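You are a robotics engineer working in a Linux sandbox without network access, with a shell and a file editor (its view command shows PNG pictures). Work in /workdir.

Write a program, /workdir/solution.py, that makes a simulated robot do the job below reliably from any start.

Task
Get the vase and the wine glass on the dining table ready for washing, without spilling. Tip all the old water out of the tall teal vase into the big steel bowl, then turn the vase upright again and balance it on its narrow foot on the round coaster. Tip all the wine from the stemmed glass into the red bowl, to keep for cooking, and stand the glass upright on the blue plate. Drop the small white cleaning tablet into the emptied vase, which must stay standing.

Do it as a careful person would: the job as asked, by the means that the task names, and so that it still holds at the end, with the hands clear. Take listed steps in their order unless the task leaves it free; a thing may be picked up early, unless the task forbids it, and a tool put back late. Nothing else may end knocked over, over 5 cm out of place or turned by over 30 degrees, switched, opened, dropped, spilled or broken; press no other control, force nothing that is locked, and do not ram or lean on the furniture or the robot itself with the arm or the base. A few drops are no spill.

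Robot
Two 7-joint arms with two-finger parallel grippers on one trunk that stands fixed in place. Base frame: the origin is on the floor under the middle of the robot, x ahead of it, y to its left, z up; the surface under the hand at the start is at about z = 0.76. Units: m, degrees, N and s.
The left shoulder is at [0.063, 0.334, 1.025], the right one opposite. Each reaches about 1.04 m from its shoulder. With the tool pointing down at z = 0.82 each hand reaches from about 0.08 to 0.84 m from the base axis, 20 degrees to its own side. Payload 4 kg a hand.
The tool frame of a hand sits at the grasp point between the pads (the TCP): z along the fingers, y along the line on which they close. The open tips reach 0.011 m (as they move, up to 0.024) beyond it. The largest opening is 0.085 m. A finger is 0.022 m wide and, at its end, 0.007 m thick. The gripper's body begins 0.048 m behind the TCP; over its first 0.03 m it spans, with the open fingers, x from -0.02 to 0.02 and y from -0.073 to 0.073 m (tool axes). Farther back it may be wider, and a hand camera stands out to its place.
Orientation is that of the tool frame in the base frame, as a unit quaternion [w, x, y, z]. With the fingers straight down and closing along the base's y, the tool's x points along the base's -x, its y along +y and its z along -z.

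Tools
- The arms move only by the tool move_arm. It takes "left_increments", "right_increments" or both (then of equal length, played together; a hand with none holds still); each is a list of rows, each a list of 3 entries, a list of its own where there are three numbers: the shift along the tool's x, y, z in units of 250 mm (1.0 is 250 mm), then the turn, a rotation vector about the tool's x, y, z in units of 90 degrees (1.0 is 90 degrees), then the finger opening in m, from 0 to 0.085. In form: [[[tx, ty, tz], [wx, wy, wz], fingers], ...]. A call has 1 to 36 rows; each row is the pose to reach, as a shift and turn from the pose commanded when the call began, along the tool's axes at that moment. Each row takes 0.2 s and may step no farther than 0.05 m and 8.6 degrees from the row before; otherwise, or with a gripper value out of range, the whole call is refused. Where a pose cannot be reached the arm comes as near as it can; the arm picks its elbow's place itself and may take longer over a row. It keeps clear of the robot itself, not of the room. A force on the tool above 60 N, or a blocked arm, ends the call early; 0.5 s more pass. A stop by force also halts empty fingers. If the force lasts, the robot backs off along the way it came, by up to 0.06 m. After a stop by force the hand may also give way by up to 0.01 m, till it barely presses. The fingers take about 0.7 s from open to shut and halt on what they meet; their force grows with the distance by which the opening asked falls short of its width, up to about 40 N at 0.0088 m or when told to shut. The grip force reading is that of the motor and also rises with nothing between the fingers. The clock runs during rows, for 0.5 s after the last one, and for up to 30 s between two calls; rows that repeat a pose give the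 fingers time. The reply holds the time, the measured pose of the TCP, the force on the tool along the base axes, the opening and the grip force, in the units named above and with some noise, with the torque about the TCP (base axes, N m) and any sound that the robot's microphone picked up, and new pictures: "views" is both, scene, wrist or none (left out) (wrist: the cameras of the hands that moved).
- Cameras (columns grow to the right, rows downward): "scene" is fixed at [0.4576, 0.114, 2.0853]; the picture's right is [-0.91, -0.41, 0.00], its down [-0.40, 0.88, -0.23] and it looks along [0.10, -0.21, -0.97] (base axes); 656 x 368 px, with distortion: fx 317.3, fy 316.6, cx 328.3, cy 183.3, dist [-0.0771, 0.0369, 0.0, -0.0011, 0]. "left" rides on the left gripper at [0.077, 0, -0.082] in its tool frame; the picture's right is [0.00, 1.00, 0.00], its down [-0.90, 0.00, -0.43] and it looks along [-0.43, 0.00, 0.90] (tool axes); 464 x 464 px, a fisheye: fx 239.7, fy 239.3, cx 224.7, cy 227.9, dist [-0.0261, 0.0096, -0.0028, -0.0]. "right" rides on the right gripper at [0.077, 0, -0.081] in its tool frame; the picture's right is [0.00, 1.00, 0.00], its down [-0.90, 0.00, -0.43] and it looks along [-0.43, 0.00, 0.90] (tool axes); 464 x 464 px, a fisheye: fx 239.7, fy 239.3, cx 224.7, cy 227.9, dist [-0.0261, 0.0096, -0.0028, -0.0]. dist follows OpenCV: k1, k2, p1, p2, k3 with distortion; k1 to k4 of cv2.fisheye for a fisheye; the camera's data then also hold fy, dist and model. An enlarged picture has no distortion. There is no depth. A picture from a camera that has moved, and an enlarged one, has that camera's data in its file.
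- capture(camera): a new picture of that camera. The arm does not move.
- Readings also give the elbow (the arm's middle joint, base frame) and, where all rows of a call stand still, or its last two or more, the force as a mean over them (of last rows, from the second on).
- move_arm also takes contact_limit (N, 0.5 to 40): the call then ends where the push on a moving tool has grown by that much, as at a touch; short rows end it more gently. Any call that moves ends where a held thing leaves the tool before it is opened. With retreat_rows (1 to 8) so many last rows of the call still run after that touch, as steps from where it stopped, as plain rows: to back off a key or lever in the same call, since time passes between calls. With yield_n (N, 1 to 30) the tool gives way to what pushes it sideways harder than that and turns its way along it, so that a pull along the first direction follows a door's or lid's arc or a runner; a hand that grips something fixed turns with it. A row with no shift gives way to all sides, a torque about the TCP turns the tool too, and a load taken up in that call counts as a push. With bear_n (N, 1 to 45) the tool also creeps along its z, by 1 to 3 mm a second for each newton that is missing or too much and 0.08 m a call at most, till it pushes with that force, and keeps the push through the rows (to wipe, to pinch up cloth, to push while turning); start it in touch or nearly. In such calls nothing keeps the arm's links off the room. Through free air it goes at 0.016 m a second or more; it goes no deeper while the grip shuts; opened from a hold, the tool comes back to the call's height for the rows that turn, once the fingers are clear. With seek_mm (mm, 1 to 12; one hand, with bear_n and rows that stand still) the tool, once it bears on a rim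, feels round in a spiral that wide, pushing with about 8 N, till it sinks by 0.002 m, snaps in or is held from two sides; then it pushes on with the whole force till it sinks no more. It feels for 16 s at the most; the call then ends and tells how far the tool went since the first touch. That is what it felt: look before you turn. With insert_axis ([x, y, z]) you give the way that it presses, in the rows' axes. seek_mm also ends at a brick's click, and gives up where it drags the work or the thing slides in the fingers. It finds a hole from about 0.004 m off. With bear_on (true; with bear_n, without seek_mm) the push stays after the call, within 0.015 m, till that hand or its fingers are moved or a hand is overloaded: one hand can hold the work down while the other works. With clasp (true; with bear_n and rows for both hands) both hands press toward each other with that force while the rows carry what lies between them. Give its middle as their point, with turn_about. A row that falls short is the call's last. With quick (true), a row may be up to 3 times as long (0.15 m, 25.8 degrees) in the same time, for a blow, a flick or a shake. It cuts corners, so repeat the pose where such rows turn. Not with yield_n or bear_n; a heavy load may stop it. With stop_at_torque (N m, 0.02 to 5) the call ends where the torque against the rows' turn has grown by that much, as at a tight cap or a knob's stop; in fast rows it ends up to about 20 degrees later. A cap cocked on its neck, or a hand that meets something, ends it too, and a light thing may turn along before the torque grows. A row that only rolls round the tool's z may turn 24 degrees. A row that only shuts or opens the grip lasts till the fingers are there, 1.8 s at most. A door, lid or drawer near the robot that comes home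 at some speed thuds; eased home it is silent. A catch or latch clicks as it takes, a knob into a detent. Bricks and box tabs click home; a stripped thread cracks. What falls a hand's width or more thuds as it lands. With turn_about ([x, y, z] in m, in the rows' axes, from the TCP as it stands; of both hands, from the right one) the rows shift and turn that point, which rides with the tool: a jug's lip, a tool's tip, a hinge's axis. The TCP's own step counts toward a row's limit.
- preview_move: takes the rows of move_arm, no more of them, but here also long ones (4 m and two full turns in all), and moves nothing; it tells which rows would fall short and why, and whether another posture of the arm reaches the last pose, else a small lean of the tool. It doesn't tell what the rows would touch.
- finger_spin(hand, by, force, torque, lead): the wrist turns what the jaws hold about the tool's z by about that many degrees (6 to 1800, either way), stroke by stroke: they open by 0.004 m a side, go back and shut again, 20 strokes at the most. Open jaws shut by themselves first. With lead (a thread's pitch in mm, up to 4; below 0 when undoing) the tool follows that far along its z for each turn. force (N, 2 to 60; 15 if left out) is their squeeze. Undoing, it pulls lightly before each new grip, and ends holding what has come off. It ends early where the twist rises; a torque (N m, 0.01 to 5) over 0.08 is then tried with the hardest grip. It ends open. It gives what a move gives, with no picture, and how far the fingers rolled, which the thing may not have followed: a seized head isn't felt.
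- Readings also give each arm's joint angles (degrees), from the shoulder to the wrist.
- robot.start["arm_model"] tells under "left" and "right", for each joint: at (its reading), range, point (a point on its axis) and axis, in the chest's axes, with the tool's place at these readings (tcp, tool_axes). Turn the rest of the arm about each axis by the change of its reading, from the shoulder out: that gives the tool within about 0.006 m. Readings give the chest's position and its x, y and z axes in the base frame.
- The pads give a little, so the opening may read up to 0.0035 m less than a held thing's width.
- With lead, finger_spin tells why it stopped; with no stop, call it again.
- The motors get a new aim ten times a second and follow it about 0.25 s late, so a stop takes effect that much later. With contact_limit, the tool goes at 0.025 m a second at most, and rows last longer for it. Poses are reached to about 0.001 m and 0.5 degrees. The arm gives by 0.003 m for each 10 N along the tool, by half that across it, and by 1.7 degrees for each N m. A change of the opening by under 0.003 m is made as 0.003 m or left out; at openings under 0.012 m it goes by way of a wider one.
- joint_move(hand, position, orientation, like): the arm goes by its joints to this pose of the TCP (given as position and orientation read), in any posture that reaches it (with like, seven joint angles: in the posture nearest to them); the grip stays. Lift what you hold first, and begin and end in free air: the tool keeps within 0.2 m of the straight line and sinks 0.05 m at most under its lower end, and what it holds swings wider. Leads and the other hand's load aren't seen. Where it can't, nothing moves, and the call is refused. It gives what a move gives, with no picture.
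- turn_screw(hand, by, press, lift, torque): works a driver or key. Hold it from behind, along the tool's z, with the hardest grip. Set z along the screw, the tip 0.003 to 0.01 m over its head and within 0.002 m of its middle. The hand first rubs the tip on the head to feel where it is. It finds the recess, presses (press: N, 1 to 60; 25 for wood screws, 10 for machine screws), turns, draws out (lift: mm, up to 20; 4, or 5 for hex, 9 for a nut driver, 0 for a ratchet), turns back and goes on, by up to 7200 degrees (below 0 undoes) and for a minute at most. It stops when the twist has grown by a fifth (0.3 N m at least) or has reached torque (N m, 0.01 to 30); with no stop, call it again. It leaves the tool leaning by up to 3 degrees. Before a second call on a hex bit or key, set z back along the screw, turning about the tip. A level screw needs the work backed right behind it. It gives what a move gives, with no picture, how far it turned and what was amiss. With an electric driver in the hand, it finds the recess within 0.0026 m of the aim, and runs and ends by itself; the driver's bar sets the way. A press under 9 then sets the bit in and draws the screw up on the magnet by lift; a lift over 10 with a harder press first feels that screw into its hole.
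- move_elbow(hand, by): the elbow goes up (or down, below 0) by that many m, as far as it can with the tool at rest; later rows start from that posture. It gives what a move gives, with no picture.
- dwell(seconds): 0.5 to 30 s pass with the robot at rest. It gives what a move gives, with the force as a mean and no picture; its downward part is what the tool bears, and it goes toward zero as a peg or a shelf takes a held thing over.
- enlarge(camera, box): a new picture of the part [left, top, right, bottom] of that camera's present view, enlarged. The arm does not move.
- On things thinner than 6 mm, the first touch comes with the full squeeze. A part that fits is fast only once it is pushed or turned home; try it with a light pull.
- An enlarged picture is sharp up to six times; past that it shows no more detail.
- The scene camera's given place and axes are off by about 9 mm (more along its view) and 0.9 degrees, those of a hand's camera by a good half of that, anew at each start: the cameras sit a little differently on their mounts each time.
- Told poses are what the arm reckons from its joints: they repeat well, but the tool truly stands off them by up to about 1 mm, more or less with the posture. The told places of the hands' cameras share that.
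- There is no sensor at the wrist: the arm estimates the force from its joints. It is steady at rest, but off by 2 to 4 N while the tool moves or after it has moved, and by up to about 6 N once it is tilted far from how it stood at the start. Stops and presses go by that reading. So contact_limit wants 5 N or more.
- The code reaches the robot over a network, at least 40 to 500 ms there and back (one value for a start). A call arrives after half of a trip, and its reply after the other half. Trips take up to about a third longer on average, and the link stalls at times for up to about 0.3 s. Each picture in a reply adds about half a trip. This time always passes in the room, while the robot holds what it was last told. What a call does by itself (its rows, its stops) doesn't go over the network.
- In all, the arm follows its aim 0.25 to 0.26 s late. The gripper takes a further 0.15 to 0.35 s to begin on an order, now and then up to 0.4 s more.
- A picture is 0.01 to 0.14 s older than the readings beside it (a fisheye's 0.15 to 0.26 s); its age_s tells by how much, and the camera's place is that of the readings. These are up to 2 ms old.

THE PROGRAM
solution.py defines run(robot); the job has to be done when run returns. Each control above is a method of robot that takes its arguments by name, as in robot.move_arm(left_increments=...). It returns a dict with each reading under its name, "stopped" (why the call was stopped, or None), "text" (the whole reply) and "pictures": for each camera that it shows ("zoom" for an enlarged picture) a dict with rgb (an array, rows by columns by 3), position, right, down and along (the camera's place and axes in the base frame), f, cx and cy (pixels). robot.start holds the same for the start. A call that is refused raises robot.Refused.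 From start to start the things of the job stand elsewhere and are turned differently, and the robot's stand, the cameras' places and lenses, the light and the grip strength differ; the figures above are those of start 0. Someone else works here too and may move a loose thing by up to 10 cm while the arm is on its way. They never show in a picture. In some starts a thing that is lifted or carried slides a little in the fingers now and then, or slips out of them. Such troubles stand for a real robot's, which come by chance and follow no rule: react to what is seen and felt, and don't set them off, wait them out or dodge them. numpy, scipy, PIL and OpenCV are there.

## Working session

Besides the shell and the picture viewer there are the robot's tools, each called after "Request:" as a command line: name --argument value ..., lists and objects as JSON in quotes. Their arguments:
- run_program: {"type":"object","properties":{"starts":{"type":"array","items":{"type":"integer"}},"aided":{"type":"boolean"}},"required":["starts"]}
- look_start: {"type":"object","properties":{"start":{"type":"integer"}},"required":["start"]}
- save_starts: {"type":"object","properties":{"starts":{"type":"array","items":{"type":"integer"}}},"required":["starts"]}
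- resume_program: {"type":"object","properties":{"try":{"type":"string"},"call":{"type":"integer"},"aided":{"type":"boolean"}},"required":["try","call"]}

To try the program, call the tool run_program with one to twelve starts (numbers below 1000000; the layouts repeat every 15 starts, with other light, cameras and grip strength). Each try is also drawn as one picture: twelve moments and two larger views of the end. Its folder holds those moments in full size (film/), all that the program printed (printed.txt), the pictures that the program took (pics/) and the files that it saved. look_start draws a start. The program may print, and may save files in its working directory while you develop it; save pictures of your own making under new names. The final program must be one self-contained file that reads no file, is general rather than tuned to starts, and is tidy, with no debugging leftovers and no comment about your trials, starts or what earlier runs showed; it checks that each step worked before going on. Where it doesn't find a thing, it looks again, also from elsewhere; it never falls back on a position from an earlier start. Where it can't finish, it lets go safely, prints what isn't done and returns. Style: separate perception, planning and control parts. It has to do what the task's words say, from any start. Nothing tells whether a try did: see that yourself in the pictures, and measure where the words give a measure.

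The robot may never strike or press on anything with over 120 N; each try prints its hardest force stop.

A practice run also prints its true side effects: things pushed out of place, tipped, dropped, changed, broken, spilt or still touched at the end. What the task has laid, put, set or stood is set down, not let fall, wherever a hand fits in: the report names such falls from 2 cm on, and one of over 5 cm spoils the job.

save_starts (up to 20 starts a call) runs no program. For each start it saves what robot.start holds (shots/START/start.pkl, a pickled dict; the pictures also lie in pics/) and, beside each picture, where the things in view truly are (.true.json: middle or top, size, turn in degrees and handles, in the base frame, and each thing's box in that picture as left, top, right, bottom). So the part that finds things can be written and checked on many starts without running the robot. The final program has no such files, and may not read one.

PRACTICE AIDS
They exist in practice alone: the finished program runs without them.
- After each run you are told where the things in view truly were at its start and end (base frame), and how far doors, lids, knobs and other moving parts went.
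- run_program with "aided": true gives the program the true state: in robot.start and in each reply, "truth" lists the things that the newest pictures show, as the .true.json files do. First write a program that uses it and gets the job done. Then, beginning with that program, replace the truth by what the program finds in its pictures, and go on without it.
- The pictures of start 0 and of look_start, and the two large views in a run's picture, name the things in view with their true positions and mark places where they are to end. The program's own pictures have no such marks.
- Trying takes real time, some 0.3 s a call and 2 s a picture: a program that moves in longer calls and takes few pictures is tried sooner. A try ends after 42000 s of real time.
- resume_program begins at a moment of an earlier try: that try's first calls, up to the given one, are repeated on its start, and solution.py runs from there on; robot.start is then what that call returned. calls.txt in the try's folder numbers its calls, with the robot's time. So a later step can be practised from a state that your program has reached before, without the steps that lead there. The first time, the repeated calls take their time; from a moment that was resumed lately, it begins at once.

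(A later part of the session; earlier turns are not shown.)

Request:
run_program --starts '[132,133,134,135,136,137,138,139,140,141,142,143]'

```text
start 132: the program ran to its end; ended at 393 s after 203 calls; force stops 0; side effects: none; picture: runs/047_start132/film.png
truly, at the start (base frame, m): tall vase middle [0.363, 0.187, 0.905], turned 158.0 degrees; steel mixing bowl middle [0.711, -0.131, 0.822], turned -3.0 degrees; coaster middle [0.325, -0.055, 0.763], turned 14.0 degrees; wine glass middle [0.453, -0.167, 0.855], turned -65.0 degrees; popcorn bowl middle [0.752, -0.436, 0.806], turned 177.0 degrees; waffle plate middle [0.46, -0.356, 0.773], turned 91.0 degrees; dishwasher tablet middle [0.692, 0.287, 0.768], turned 107.0 degrees
truly, at the end (base frame, m): tall vase middle [0.329, -0.055, 0.912], turned 139.0 degrees; steel mixing bowl middle [0.711, -0.131, 0.822], turned -3.0 degrees; coaster middle [0.325, -0.055, 0.763], turned 14.0 degrees; wine glass middle [0.457, -0.355, 0.86], turned -85.0 degrees; popcorn bowl middle [0.752, -0.436, 0.806], turned 177.0 degrees; waffle plate middle [0.46, -0.356, 0.773], turned 91.0 degrees
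The job is done.

start 133: the program ran to its end; ended at 357 s after 207 calls; force stops 0; side effects: none; picture: runs/047_start133/film.png
truly, at the start (base frame, m): tall vase middle [0.459, 0.176, 0.905], turned -175.0 degrees; steel mixing bowl middle [0.761, 0.036, 0.822], turned 79.0 degrees; coaster middle [0.456, -0.07, 0.763], turned -120.0 degrees; wine glass middle [0.489, -0.236, 0.855], turned -122.0 degrees; popcorn bowl middle [0.803, -0.314, 0.806], turned -175.0 degrees; waffle plate middle [0.547, -0.451, 0.773], turned -172.0 degrees; dishwasher tablet middle [0.636, 0.269, 0.768], turned 40.0 degrees
truly, at the end (base frame, m): tall vase middle [0.455, -0.071, 0.912], turned 55.0 degrees; steel mixing bowl middle [0.761, 0.036, 0.822], turned 79.0 degrees; coaster middle [0.456, -0.07, 0.763], turned -120.0 degrees; wine glass middle [0.549, -0.448, 0.86], turned -140.0 degrees; popcorn bowl middle [0.803, -0.314, 0.806], turned -175.0 degrees; waffle plate middle [0.547, -0.451, 0.773], turned -172.0 degrees
The job is done.

start 134: the program ran to its end; ended at 390 s after 209 calls; force stops 0; side effects: none; picture: runs/047_start134/film.png
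truly, at the start (base frame, m): tall vase middle [0.635, 0.2, 0.905], turned -34.0 degrees; steel mixing bowl middle [0.747, -0.106, 0.822], turned 91.0 degrees; coaster middle [0.487, -0.113, 0.763], turned 58.0 degrees; wine glass middle [0.494, -0.243, 0.855], turned -105.0 degrees; popcorn bowl middle [0.707, -0.515, 0.806], turned 89.0 degrees; waffle plate middle [0.432, -0.446, 0.773], turned 32.0 degrees; dishwasher tablet middle [0.416, 0.122, 0.768], turned 124.0 degrees
truly, at the end (base frame, m): tall vase middle [0.489, -0.113, 0.912], turned -95.0 degrees; steel mixing bowl middle [0.747, -0.106, 0.822], turned 91.0 degrees; coaster middle [0.487, -0.113, 0.763], turned 58.0 degrees; wine glass middle [0.431, -0.443, 0.86], turned -134.0 degrees; popcorn bowl middle [0.707, -0.515, 0.806], turned 89.0 degrees; waffle plate middle [0.432, -0.446, 0.773], turned 32.0 degrees
The job is done.

start 135: the program ran to its end; ended at 457 s after 236 calls; force stops 0; side effects: none; picture: runs/047_start135/film.png
truly, at the start (base frame, m): tall vase middle [0.386, 0.092, 0.905], turned 103.0 degrees; steel mixing bowl middle [0.734, -0.052, 0.822], turned -88.0 degrees; coaster middle [0.423, -0.097, 0.763], turned -13.0 degrees; wine glass middle [0.548, -0.253, 0.855], turned 44.0 degrees; popcorn bowl middle [0.779, -0.435, 0.806], turned 179.0 degrees; waffle plate middle [0.525, -0.475, 0.773], turned -161.0 degrees; dishwasher tablet middle [0.443, 0.321, 0.768], turned -73.0 degrees
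truly, at the end (base frame, m): tall vase middle [0.423, -0.097, 0.912], turned -7.0 degrees; steel mixing bowl middle [0.734, -0.052, 0.822], turned -88.0 degrees; coaster middle [0.422, -0.097, 0.763], turned -13.0 degrees; wine glass middle [0.524, -0.471, 0.86], turned 34.0 degrees; popcorn bowl middle [0.779, -0.435, 0.806], turned 179.0 degrees; waffle plate middle [0.525, -0.475, 0.773], turned -161.0 degrees; dishwasher tablet middle [0.427, -0.1, 0.783], turned 165.0 degrees
A step did not work: stopped (left hand): the held thing left the tool; the commanded pose is now the measured one
The job is done.

start 136: the program ran to its end; ended at 345 s after 199 calls; force stops 0; side effects: none; picture: runs/047_start136/film.png
truly, at the start (base frame, m): tall vase middle [0.671, 0.239, 0.905], turned 179.0 degrees; steel mixing bowl middle [0.638, -0.078, 0.822], turned 0.0 degrees; coaster middle [0.412, 0.03, 0.763], turned 124.0 degrees; wine glass middle [0.577, -0.305, 0.855], turned -52.0 degrees; popcorn bowl middle [0.81, -0.378, 0.806], turned -99.0 degrees; waffle plate middle [0.558, -0.485, 0.773], turned 179.0 degrees; dishwasher tablet middle [0.431, 0.183, 0.768], turned 25.0 degrees
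truly, at the end (base frame, m): tall vase middle [0.411, 0.028, 0.912], turned 126.0 degrees; steel mixing bowl middle [0.638, -0.078, 0.822], turned 0.0 degrees; coaster middle [0.412, 0.03, 0.763], turned 124.0 degrees; wine glass middle [0.557, -0.483, 0.86], turned -57.0 degrees; popcorn bowl middle [0.81, -0.378, 0.806], turned -99.0 degrees; waffle plate middle [0.558, -0.485, 0.773], turned 179.0 degrees; dishwasher tablet middle [0.413, 0.028, 0.783], turned 178.0 degrees
The job is done.

start 137: the program ran to its end; ended at 394 s after 211 calls; force stops 0; side effects: none; picture: runs/047_start137/film.png
truly, at the start (base frame, m): tall vase middle [0.511, 0.016, 0.905], turned -171.0 degrees; steel mixing bowl middle [0.728, -0.167, 0.822], turned 87.0 degrees; coaster middle [0.322, -0.136, 0.763], turned -170.0 degrees; wine glass middle [0.399, -0.348, 0.855], turned 64.0 degrees; popcorn bowl middle [0.71, -0.566, 0.806], turned 4.0 degrees; waffle plate middle [0.388, -0.516, 0.773], turned -3.0 degrees; dishwasher tablet middle [0.671, 0.058, 0.768], turned -128.0 degrees
truly, at the end (base frame, m): tall vase middle [0.326, -0.129, 0.912], turned -64.0 degrees; steel mixing bowl middle [0.728, -0.167, 0.822], turned 87.0 degrees; coaster middle [0.322, -0.136, 0.763], turned -170.0 degrees; wine glass middle [0.392, -0.511, 0.86], turned 36.0 degrees; popcorn bowl middle [0.71, -0.566, 0.806], turned 4.0 degrees; waffle plate middle [0.388, -0.516, 0.773], turned -3.0 degrees; dishwasher tablet middle [0.324, -0.128, 0.783], turned -103.0 degrees
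The job is done.

start 138: the program ran to its end; ended at 392 s after 205 calls; force stops 0; side effects: none; picture: runs/047_start138/film.png
truly, at the start (base frame, m): tall vase middle [0.686, 0.228, 0.905], turned 20.0 degrees; steel mixing bowl middle [0.682, -0.003, 0.822], turned -88.0 degrees; coaster middle [0.444, 0.025, 0.763], turned 107.0 degrees; wine glass middle [0.718, -0.203, 0.855], turned -19.0 degrees; popcorn bowl middle [0.809, -0.381, 0.806], turned 19.0 degrees; waffle plate middle [0.512, -0.451, 0.773], turned -59.0 degrees; dishwasher tablet middle [0.708, 0.335, 0.768], turned -179.0 degrees
truly, at the end (base frame, m): tall vase middle [0.446, 0.026, 0.912], turned -109.0 degrees; steel mixing bowl middle [0.682, -0.003, 0.822], turned -88.0 degrees; coaster middle [0.444, 0.025, 0.763], turned 107.0 degrees; wine glass middle [0.515, -0.445, 0.86], turned -125.0 degrees; popcorn bowl middle [0.809, -0.381, 0.806], turned 19.0 degrees; waffle plate middle [0.512, -0.451, 0.773], turned -59.0 degrees; dishwasher tablet middle [0.445, 0.027, 0.783], turned -173.0 degrees
The job is done.

start 139: the program ran to its end; ended at 381 s after 207 calls; force stops 0; side effects: none; picture: runs/047_start139/film.png
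truly, at the start (base frame, m): tall vase middle [0.522, 0.041, 0.905], turned -135.0 degrees; steel mixing bowl middle [0.781, -0.153, 0.822], turned 89.0 degrees; coaster middle [0.526, -0.12, 0.763], turned 73.0 degrees; wine glass middle [0.547, -0.284, 0.855], turned 169.0 degrees; popcorn bowl middle [0.726, -0.508, 0.806], turned -102.0 degrees; waffle plate middle [0.45, -0.507, 0.773], turned 13.0 degrees; dishwasher tablet middle [0.582, 0.225, 0.768], turned 140.0 degrees
truly, at the end (base frame, m): tall vase middle [0.534, -0.117, 0.912], turned -164.0 degrees; steel mixing bowl middle [0.781, -0.153, 0.822], turned 89.0 degrees; coaster middle [0.526, -0.12, 0.763], turned 74.0 degrees; wine glass middle [0.452, -0.503, 0.86], turned 143.0 degrees; popcorn bowl middle [0.726, -0.508, 0.806], turned -102.0 degrees; waffle plate middle [0.45, -0.507, 0.773], turned 13.0 degrees; dishwasher tablet middle [0.548, -0.126, 0.783], turned 153.0 degrees
The job is done.

start 140: the program ran to its end; ended at 412 s after 211 calls; force stops 0; side effects: none; picture: runs/047_start140/film.png
truly, at the start (base frame, m): tall vase middle [0.657, 0.128, 0.905], turned -87.0 degrees; steel mixing bowl middle [0.733, -0.167, 0.822], turned 88.0 degrees; coaster middle [0.497, -0.188, 0.763], turned -9.0 degrees; wine glass middle [0.402, -0.309, 0.855], turned 78.0 degrees; popcorn bowl middle [0.691, -0.55, 0.806], turned -26.0 degrees; waffle plate middle [0.41, -0.486, 0.773], turned -171.0 degrees; dishwasher tablet middle [0.526, 0.098, 0.768], turned 61.0 degrees
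truly, at the end (base frame, m): tall vase middle [0.496, -0.184, 0.912], turned -24.0 degrees; steel mixing bowl middle [0.733, -0.167, 0.822], turned 88.0 degrees; coaster middle [0.497, -0.188, 0.763], turned -9.0 degrees; wine glass middle [0.409, -0.486, 0.86], turned 41.0 degrees; popcorn bowl middle [0.691, -0.55, 0.806], turned -26.0 degrees; waffle plate middle [0.41, -0.486, 0.773], turned -171.0 degrees
The job is done.

start 141: the program ran to its end; ended at 500 s after 247 calls; force stops 0; side effects: none; picture: runs/047_start141/film.png
truly, at the start (base frame, m): tall vase middle [0.379, 0.238, 0.905], turned -84.0 degrees; steel mixing bowl middle [0.782, -0.052, 0.822], turned 91.0 degrees; coaster middle [0.539, -0.068, 0.763], turned 141.0 degrees; wine glass middle [0.485, -0.248, 0.855], turned 84.0 degrees; popcorn bowl middle [0.736, -0.409, 0.806], turned -6.0 degrees; waffle plate middle [0.479, -0.418, 0.773], turned 96.0 degrees; dishwasher tablet middle [0.584, 0.337, 0.768], turned -48.0 degrees
truly, at the end (base frame, m): tall vase middle [0.538, -0.069, 0.912], turned -135.0 degrees; steel mixing bowl middle [0.782, -0.052, 0.822], turned 91.0 degrees; coaster middle [0.539, -0.068, 0.763], turned 141.0 degrees; wine glass middle [0.477, -0.415, 0.86], turned 46.0 degrees; popcorn bowl middle [0.736, -0.409, 0.806], turned -6.0 degrees; waffle plate middle [0.479, -0.418, 0.773], turned 96.0 degrees; dishwasher tablet middle [0.554, -0.062, 0.783], turned 173.0 degrees
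A step did not work: the tablet does not show where it was
The job is done.

start 142: the program ran to its end; ended at 376 s after 210 calls; force stops 0; side effects: none; picture: runs/047_start142/film.png
truly, at the start (base frame, m): tall vase middle [0.497, 0.257, 0.905], turned 140.0 degrees; steel mixing bowl middle [0.742, -0.134, 0.822], turned -87.0 degrees; coaster middle [0.409, -0.091, 0.763], turned -107.0 degrees; wine glass middle [0.466, -0.219, 0.855], turned -151.0 degrees; popcorn bowl middle [0.762, -0.451, 0.806], turned -92.0 degrees; waffle plate middle [0.442, -0.421, 0.773], turned -103.0 degrees; dishwasher tablet middle [0.645, 0.185, 0.768], turned 160.0 degrees
truly, at the end (base frame, m): tall vase middle [0.409, -0.092, 0.912], turned -149.0 degrees; steel mixing bowl middle [0.742, -0.134, 0.822], turned -87.0 degrees; coaster middle [0.41, -0.091, 0.763], turned -107.0 degrees; wine glass middle [0.441, -0.417, 0.86], turned -176.0 degrees; popcorn bowl middle [0.762, -0.451, 0.806], turned -92.0 degrees; waffle plate middle [0.442, -0.421, 0.773], turned -103.0 degrees
The job is done.

start 143: the program ran to its end; ended at 415 s after 215 calls; force stops 0; side effects: none; picture: runs/047_start143/film.png
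truly, at the start (base frame, m): tall vase middle [0.682, 0.105, 0.905], turned 41.0 degrees; steel mixing bowl middle [0.763, -0.149, 0.822], turned 89.0 degrees; coaster middle [0.512, 0.052, 0.763], turned -8.0 degrees; wine glass middle [0.411, -0.321, 0.855], turned -32.0 degrees; popcorn bowl middle [0.727, -0.429, 0.806], turned 89.0 degrees; waffle plate middle [0.504, -0.542, 0.773], turned -3.0 degrees; dishwasher tablet middle [0.467, 0.154, 0.768], turned -49.0 degrees
truly, at the end (base frame, m): tall vase middle [0.51, 0.057, 0.912], turned 27.0 degrees; steel mixing bowl middle [0.763, -0.149, 0.822], turned 89.0 degrees; coaster middle [0.512, 0.052, 0.763], turned -8.0 degrees; wine glass middle [0.504, -0.539, 0.86], turned -50.0 degrees; popcorn bowl middle [0.727, -0.429, 0.806], turned 89.0 degrees; waffle plate middle [0.504, -0.542, 0.773], turned -3.0 degrees; dishwasher tablet middle [0.492, 0.062, 0.783], turned 69.0 degrees
The job is done.
```

```bash
cd /workdir; python3 dev/ev15.py 047; cmp solution.py /tmp/final_044.py && echo same; grep -n -B4 -A3 dwell runs/047_start135/calls.txt | tail -12
```

```text
same
127-127 266.2 s move_arm
128-128 266.4 s capture
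129-129 266.8 s capture
--
178-178 356.8 s capture
179-179 357.2 s capture
180-180 360.9 s move_arm
181-181 363.8 s joint_move
182:182 365.5 s dwell
183-183 367.5 s move_arm
184-184 375.1 s joint_move
185-185 376.9 s move_arm
```

View /tmp/pe6.png

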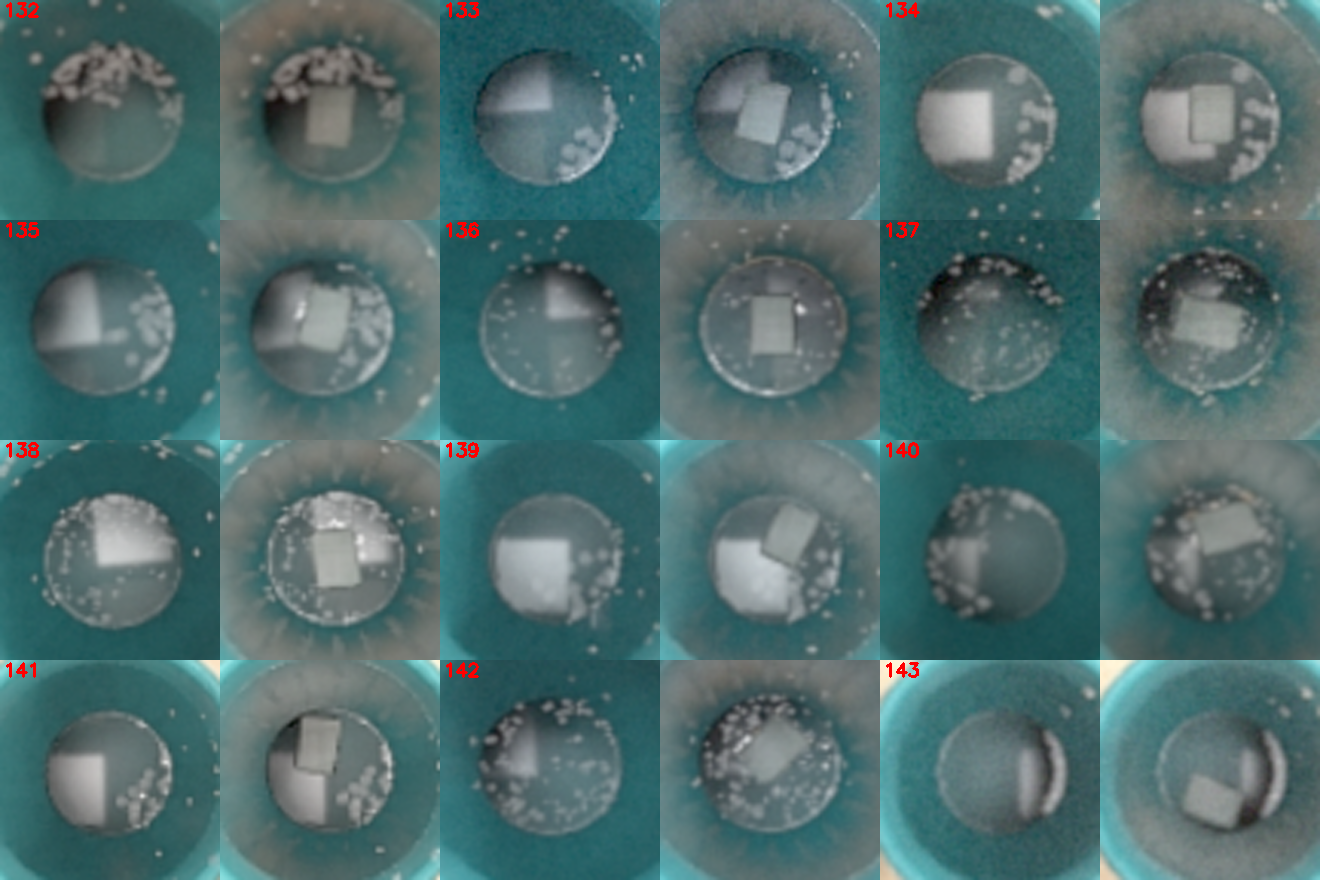

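View /tmp/pe7.png

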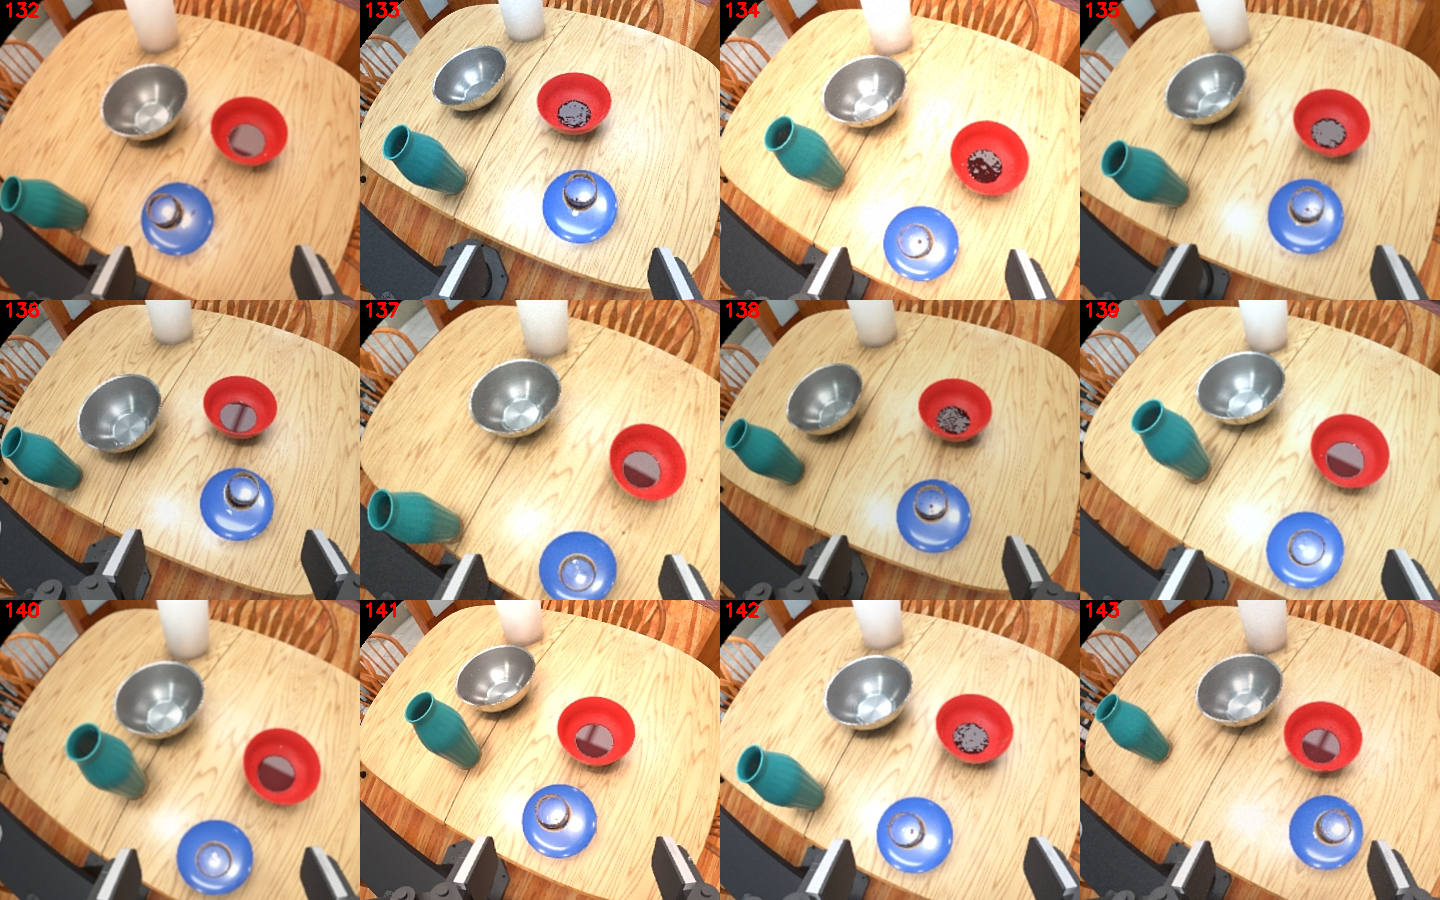

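View /workdir/runs/047_start135/film.png

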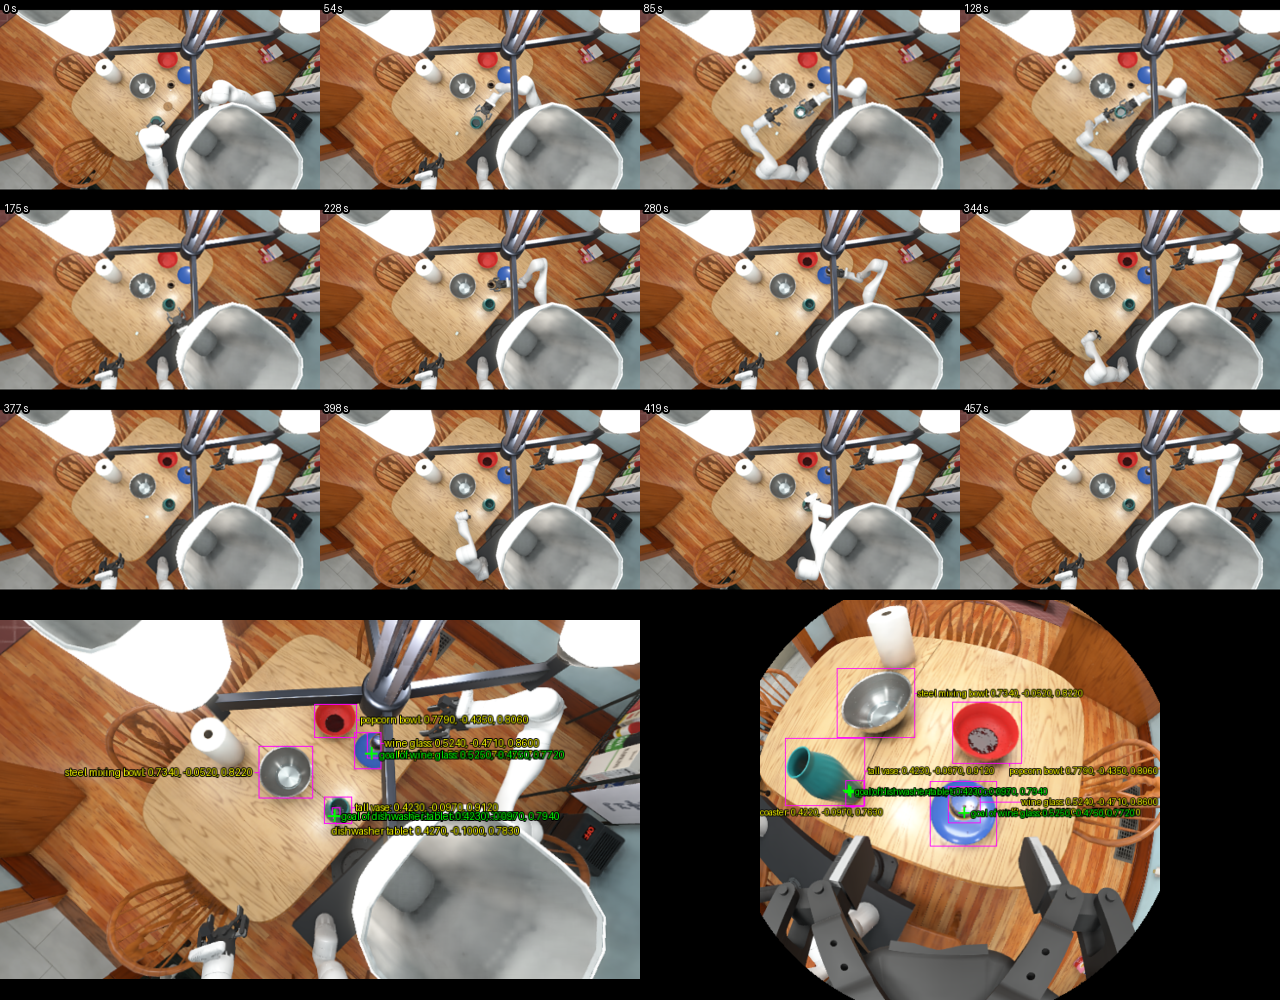

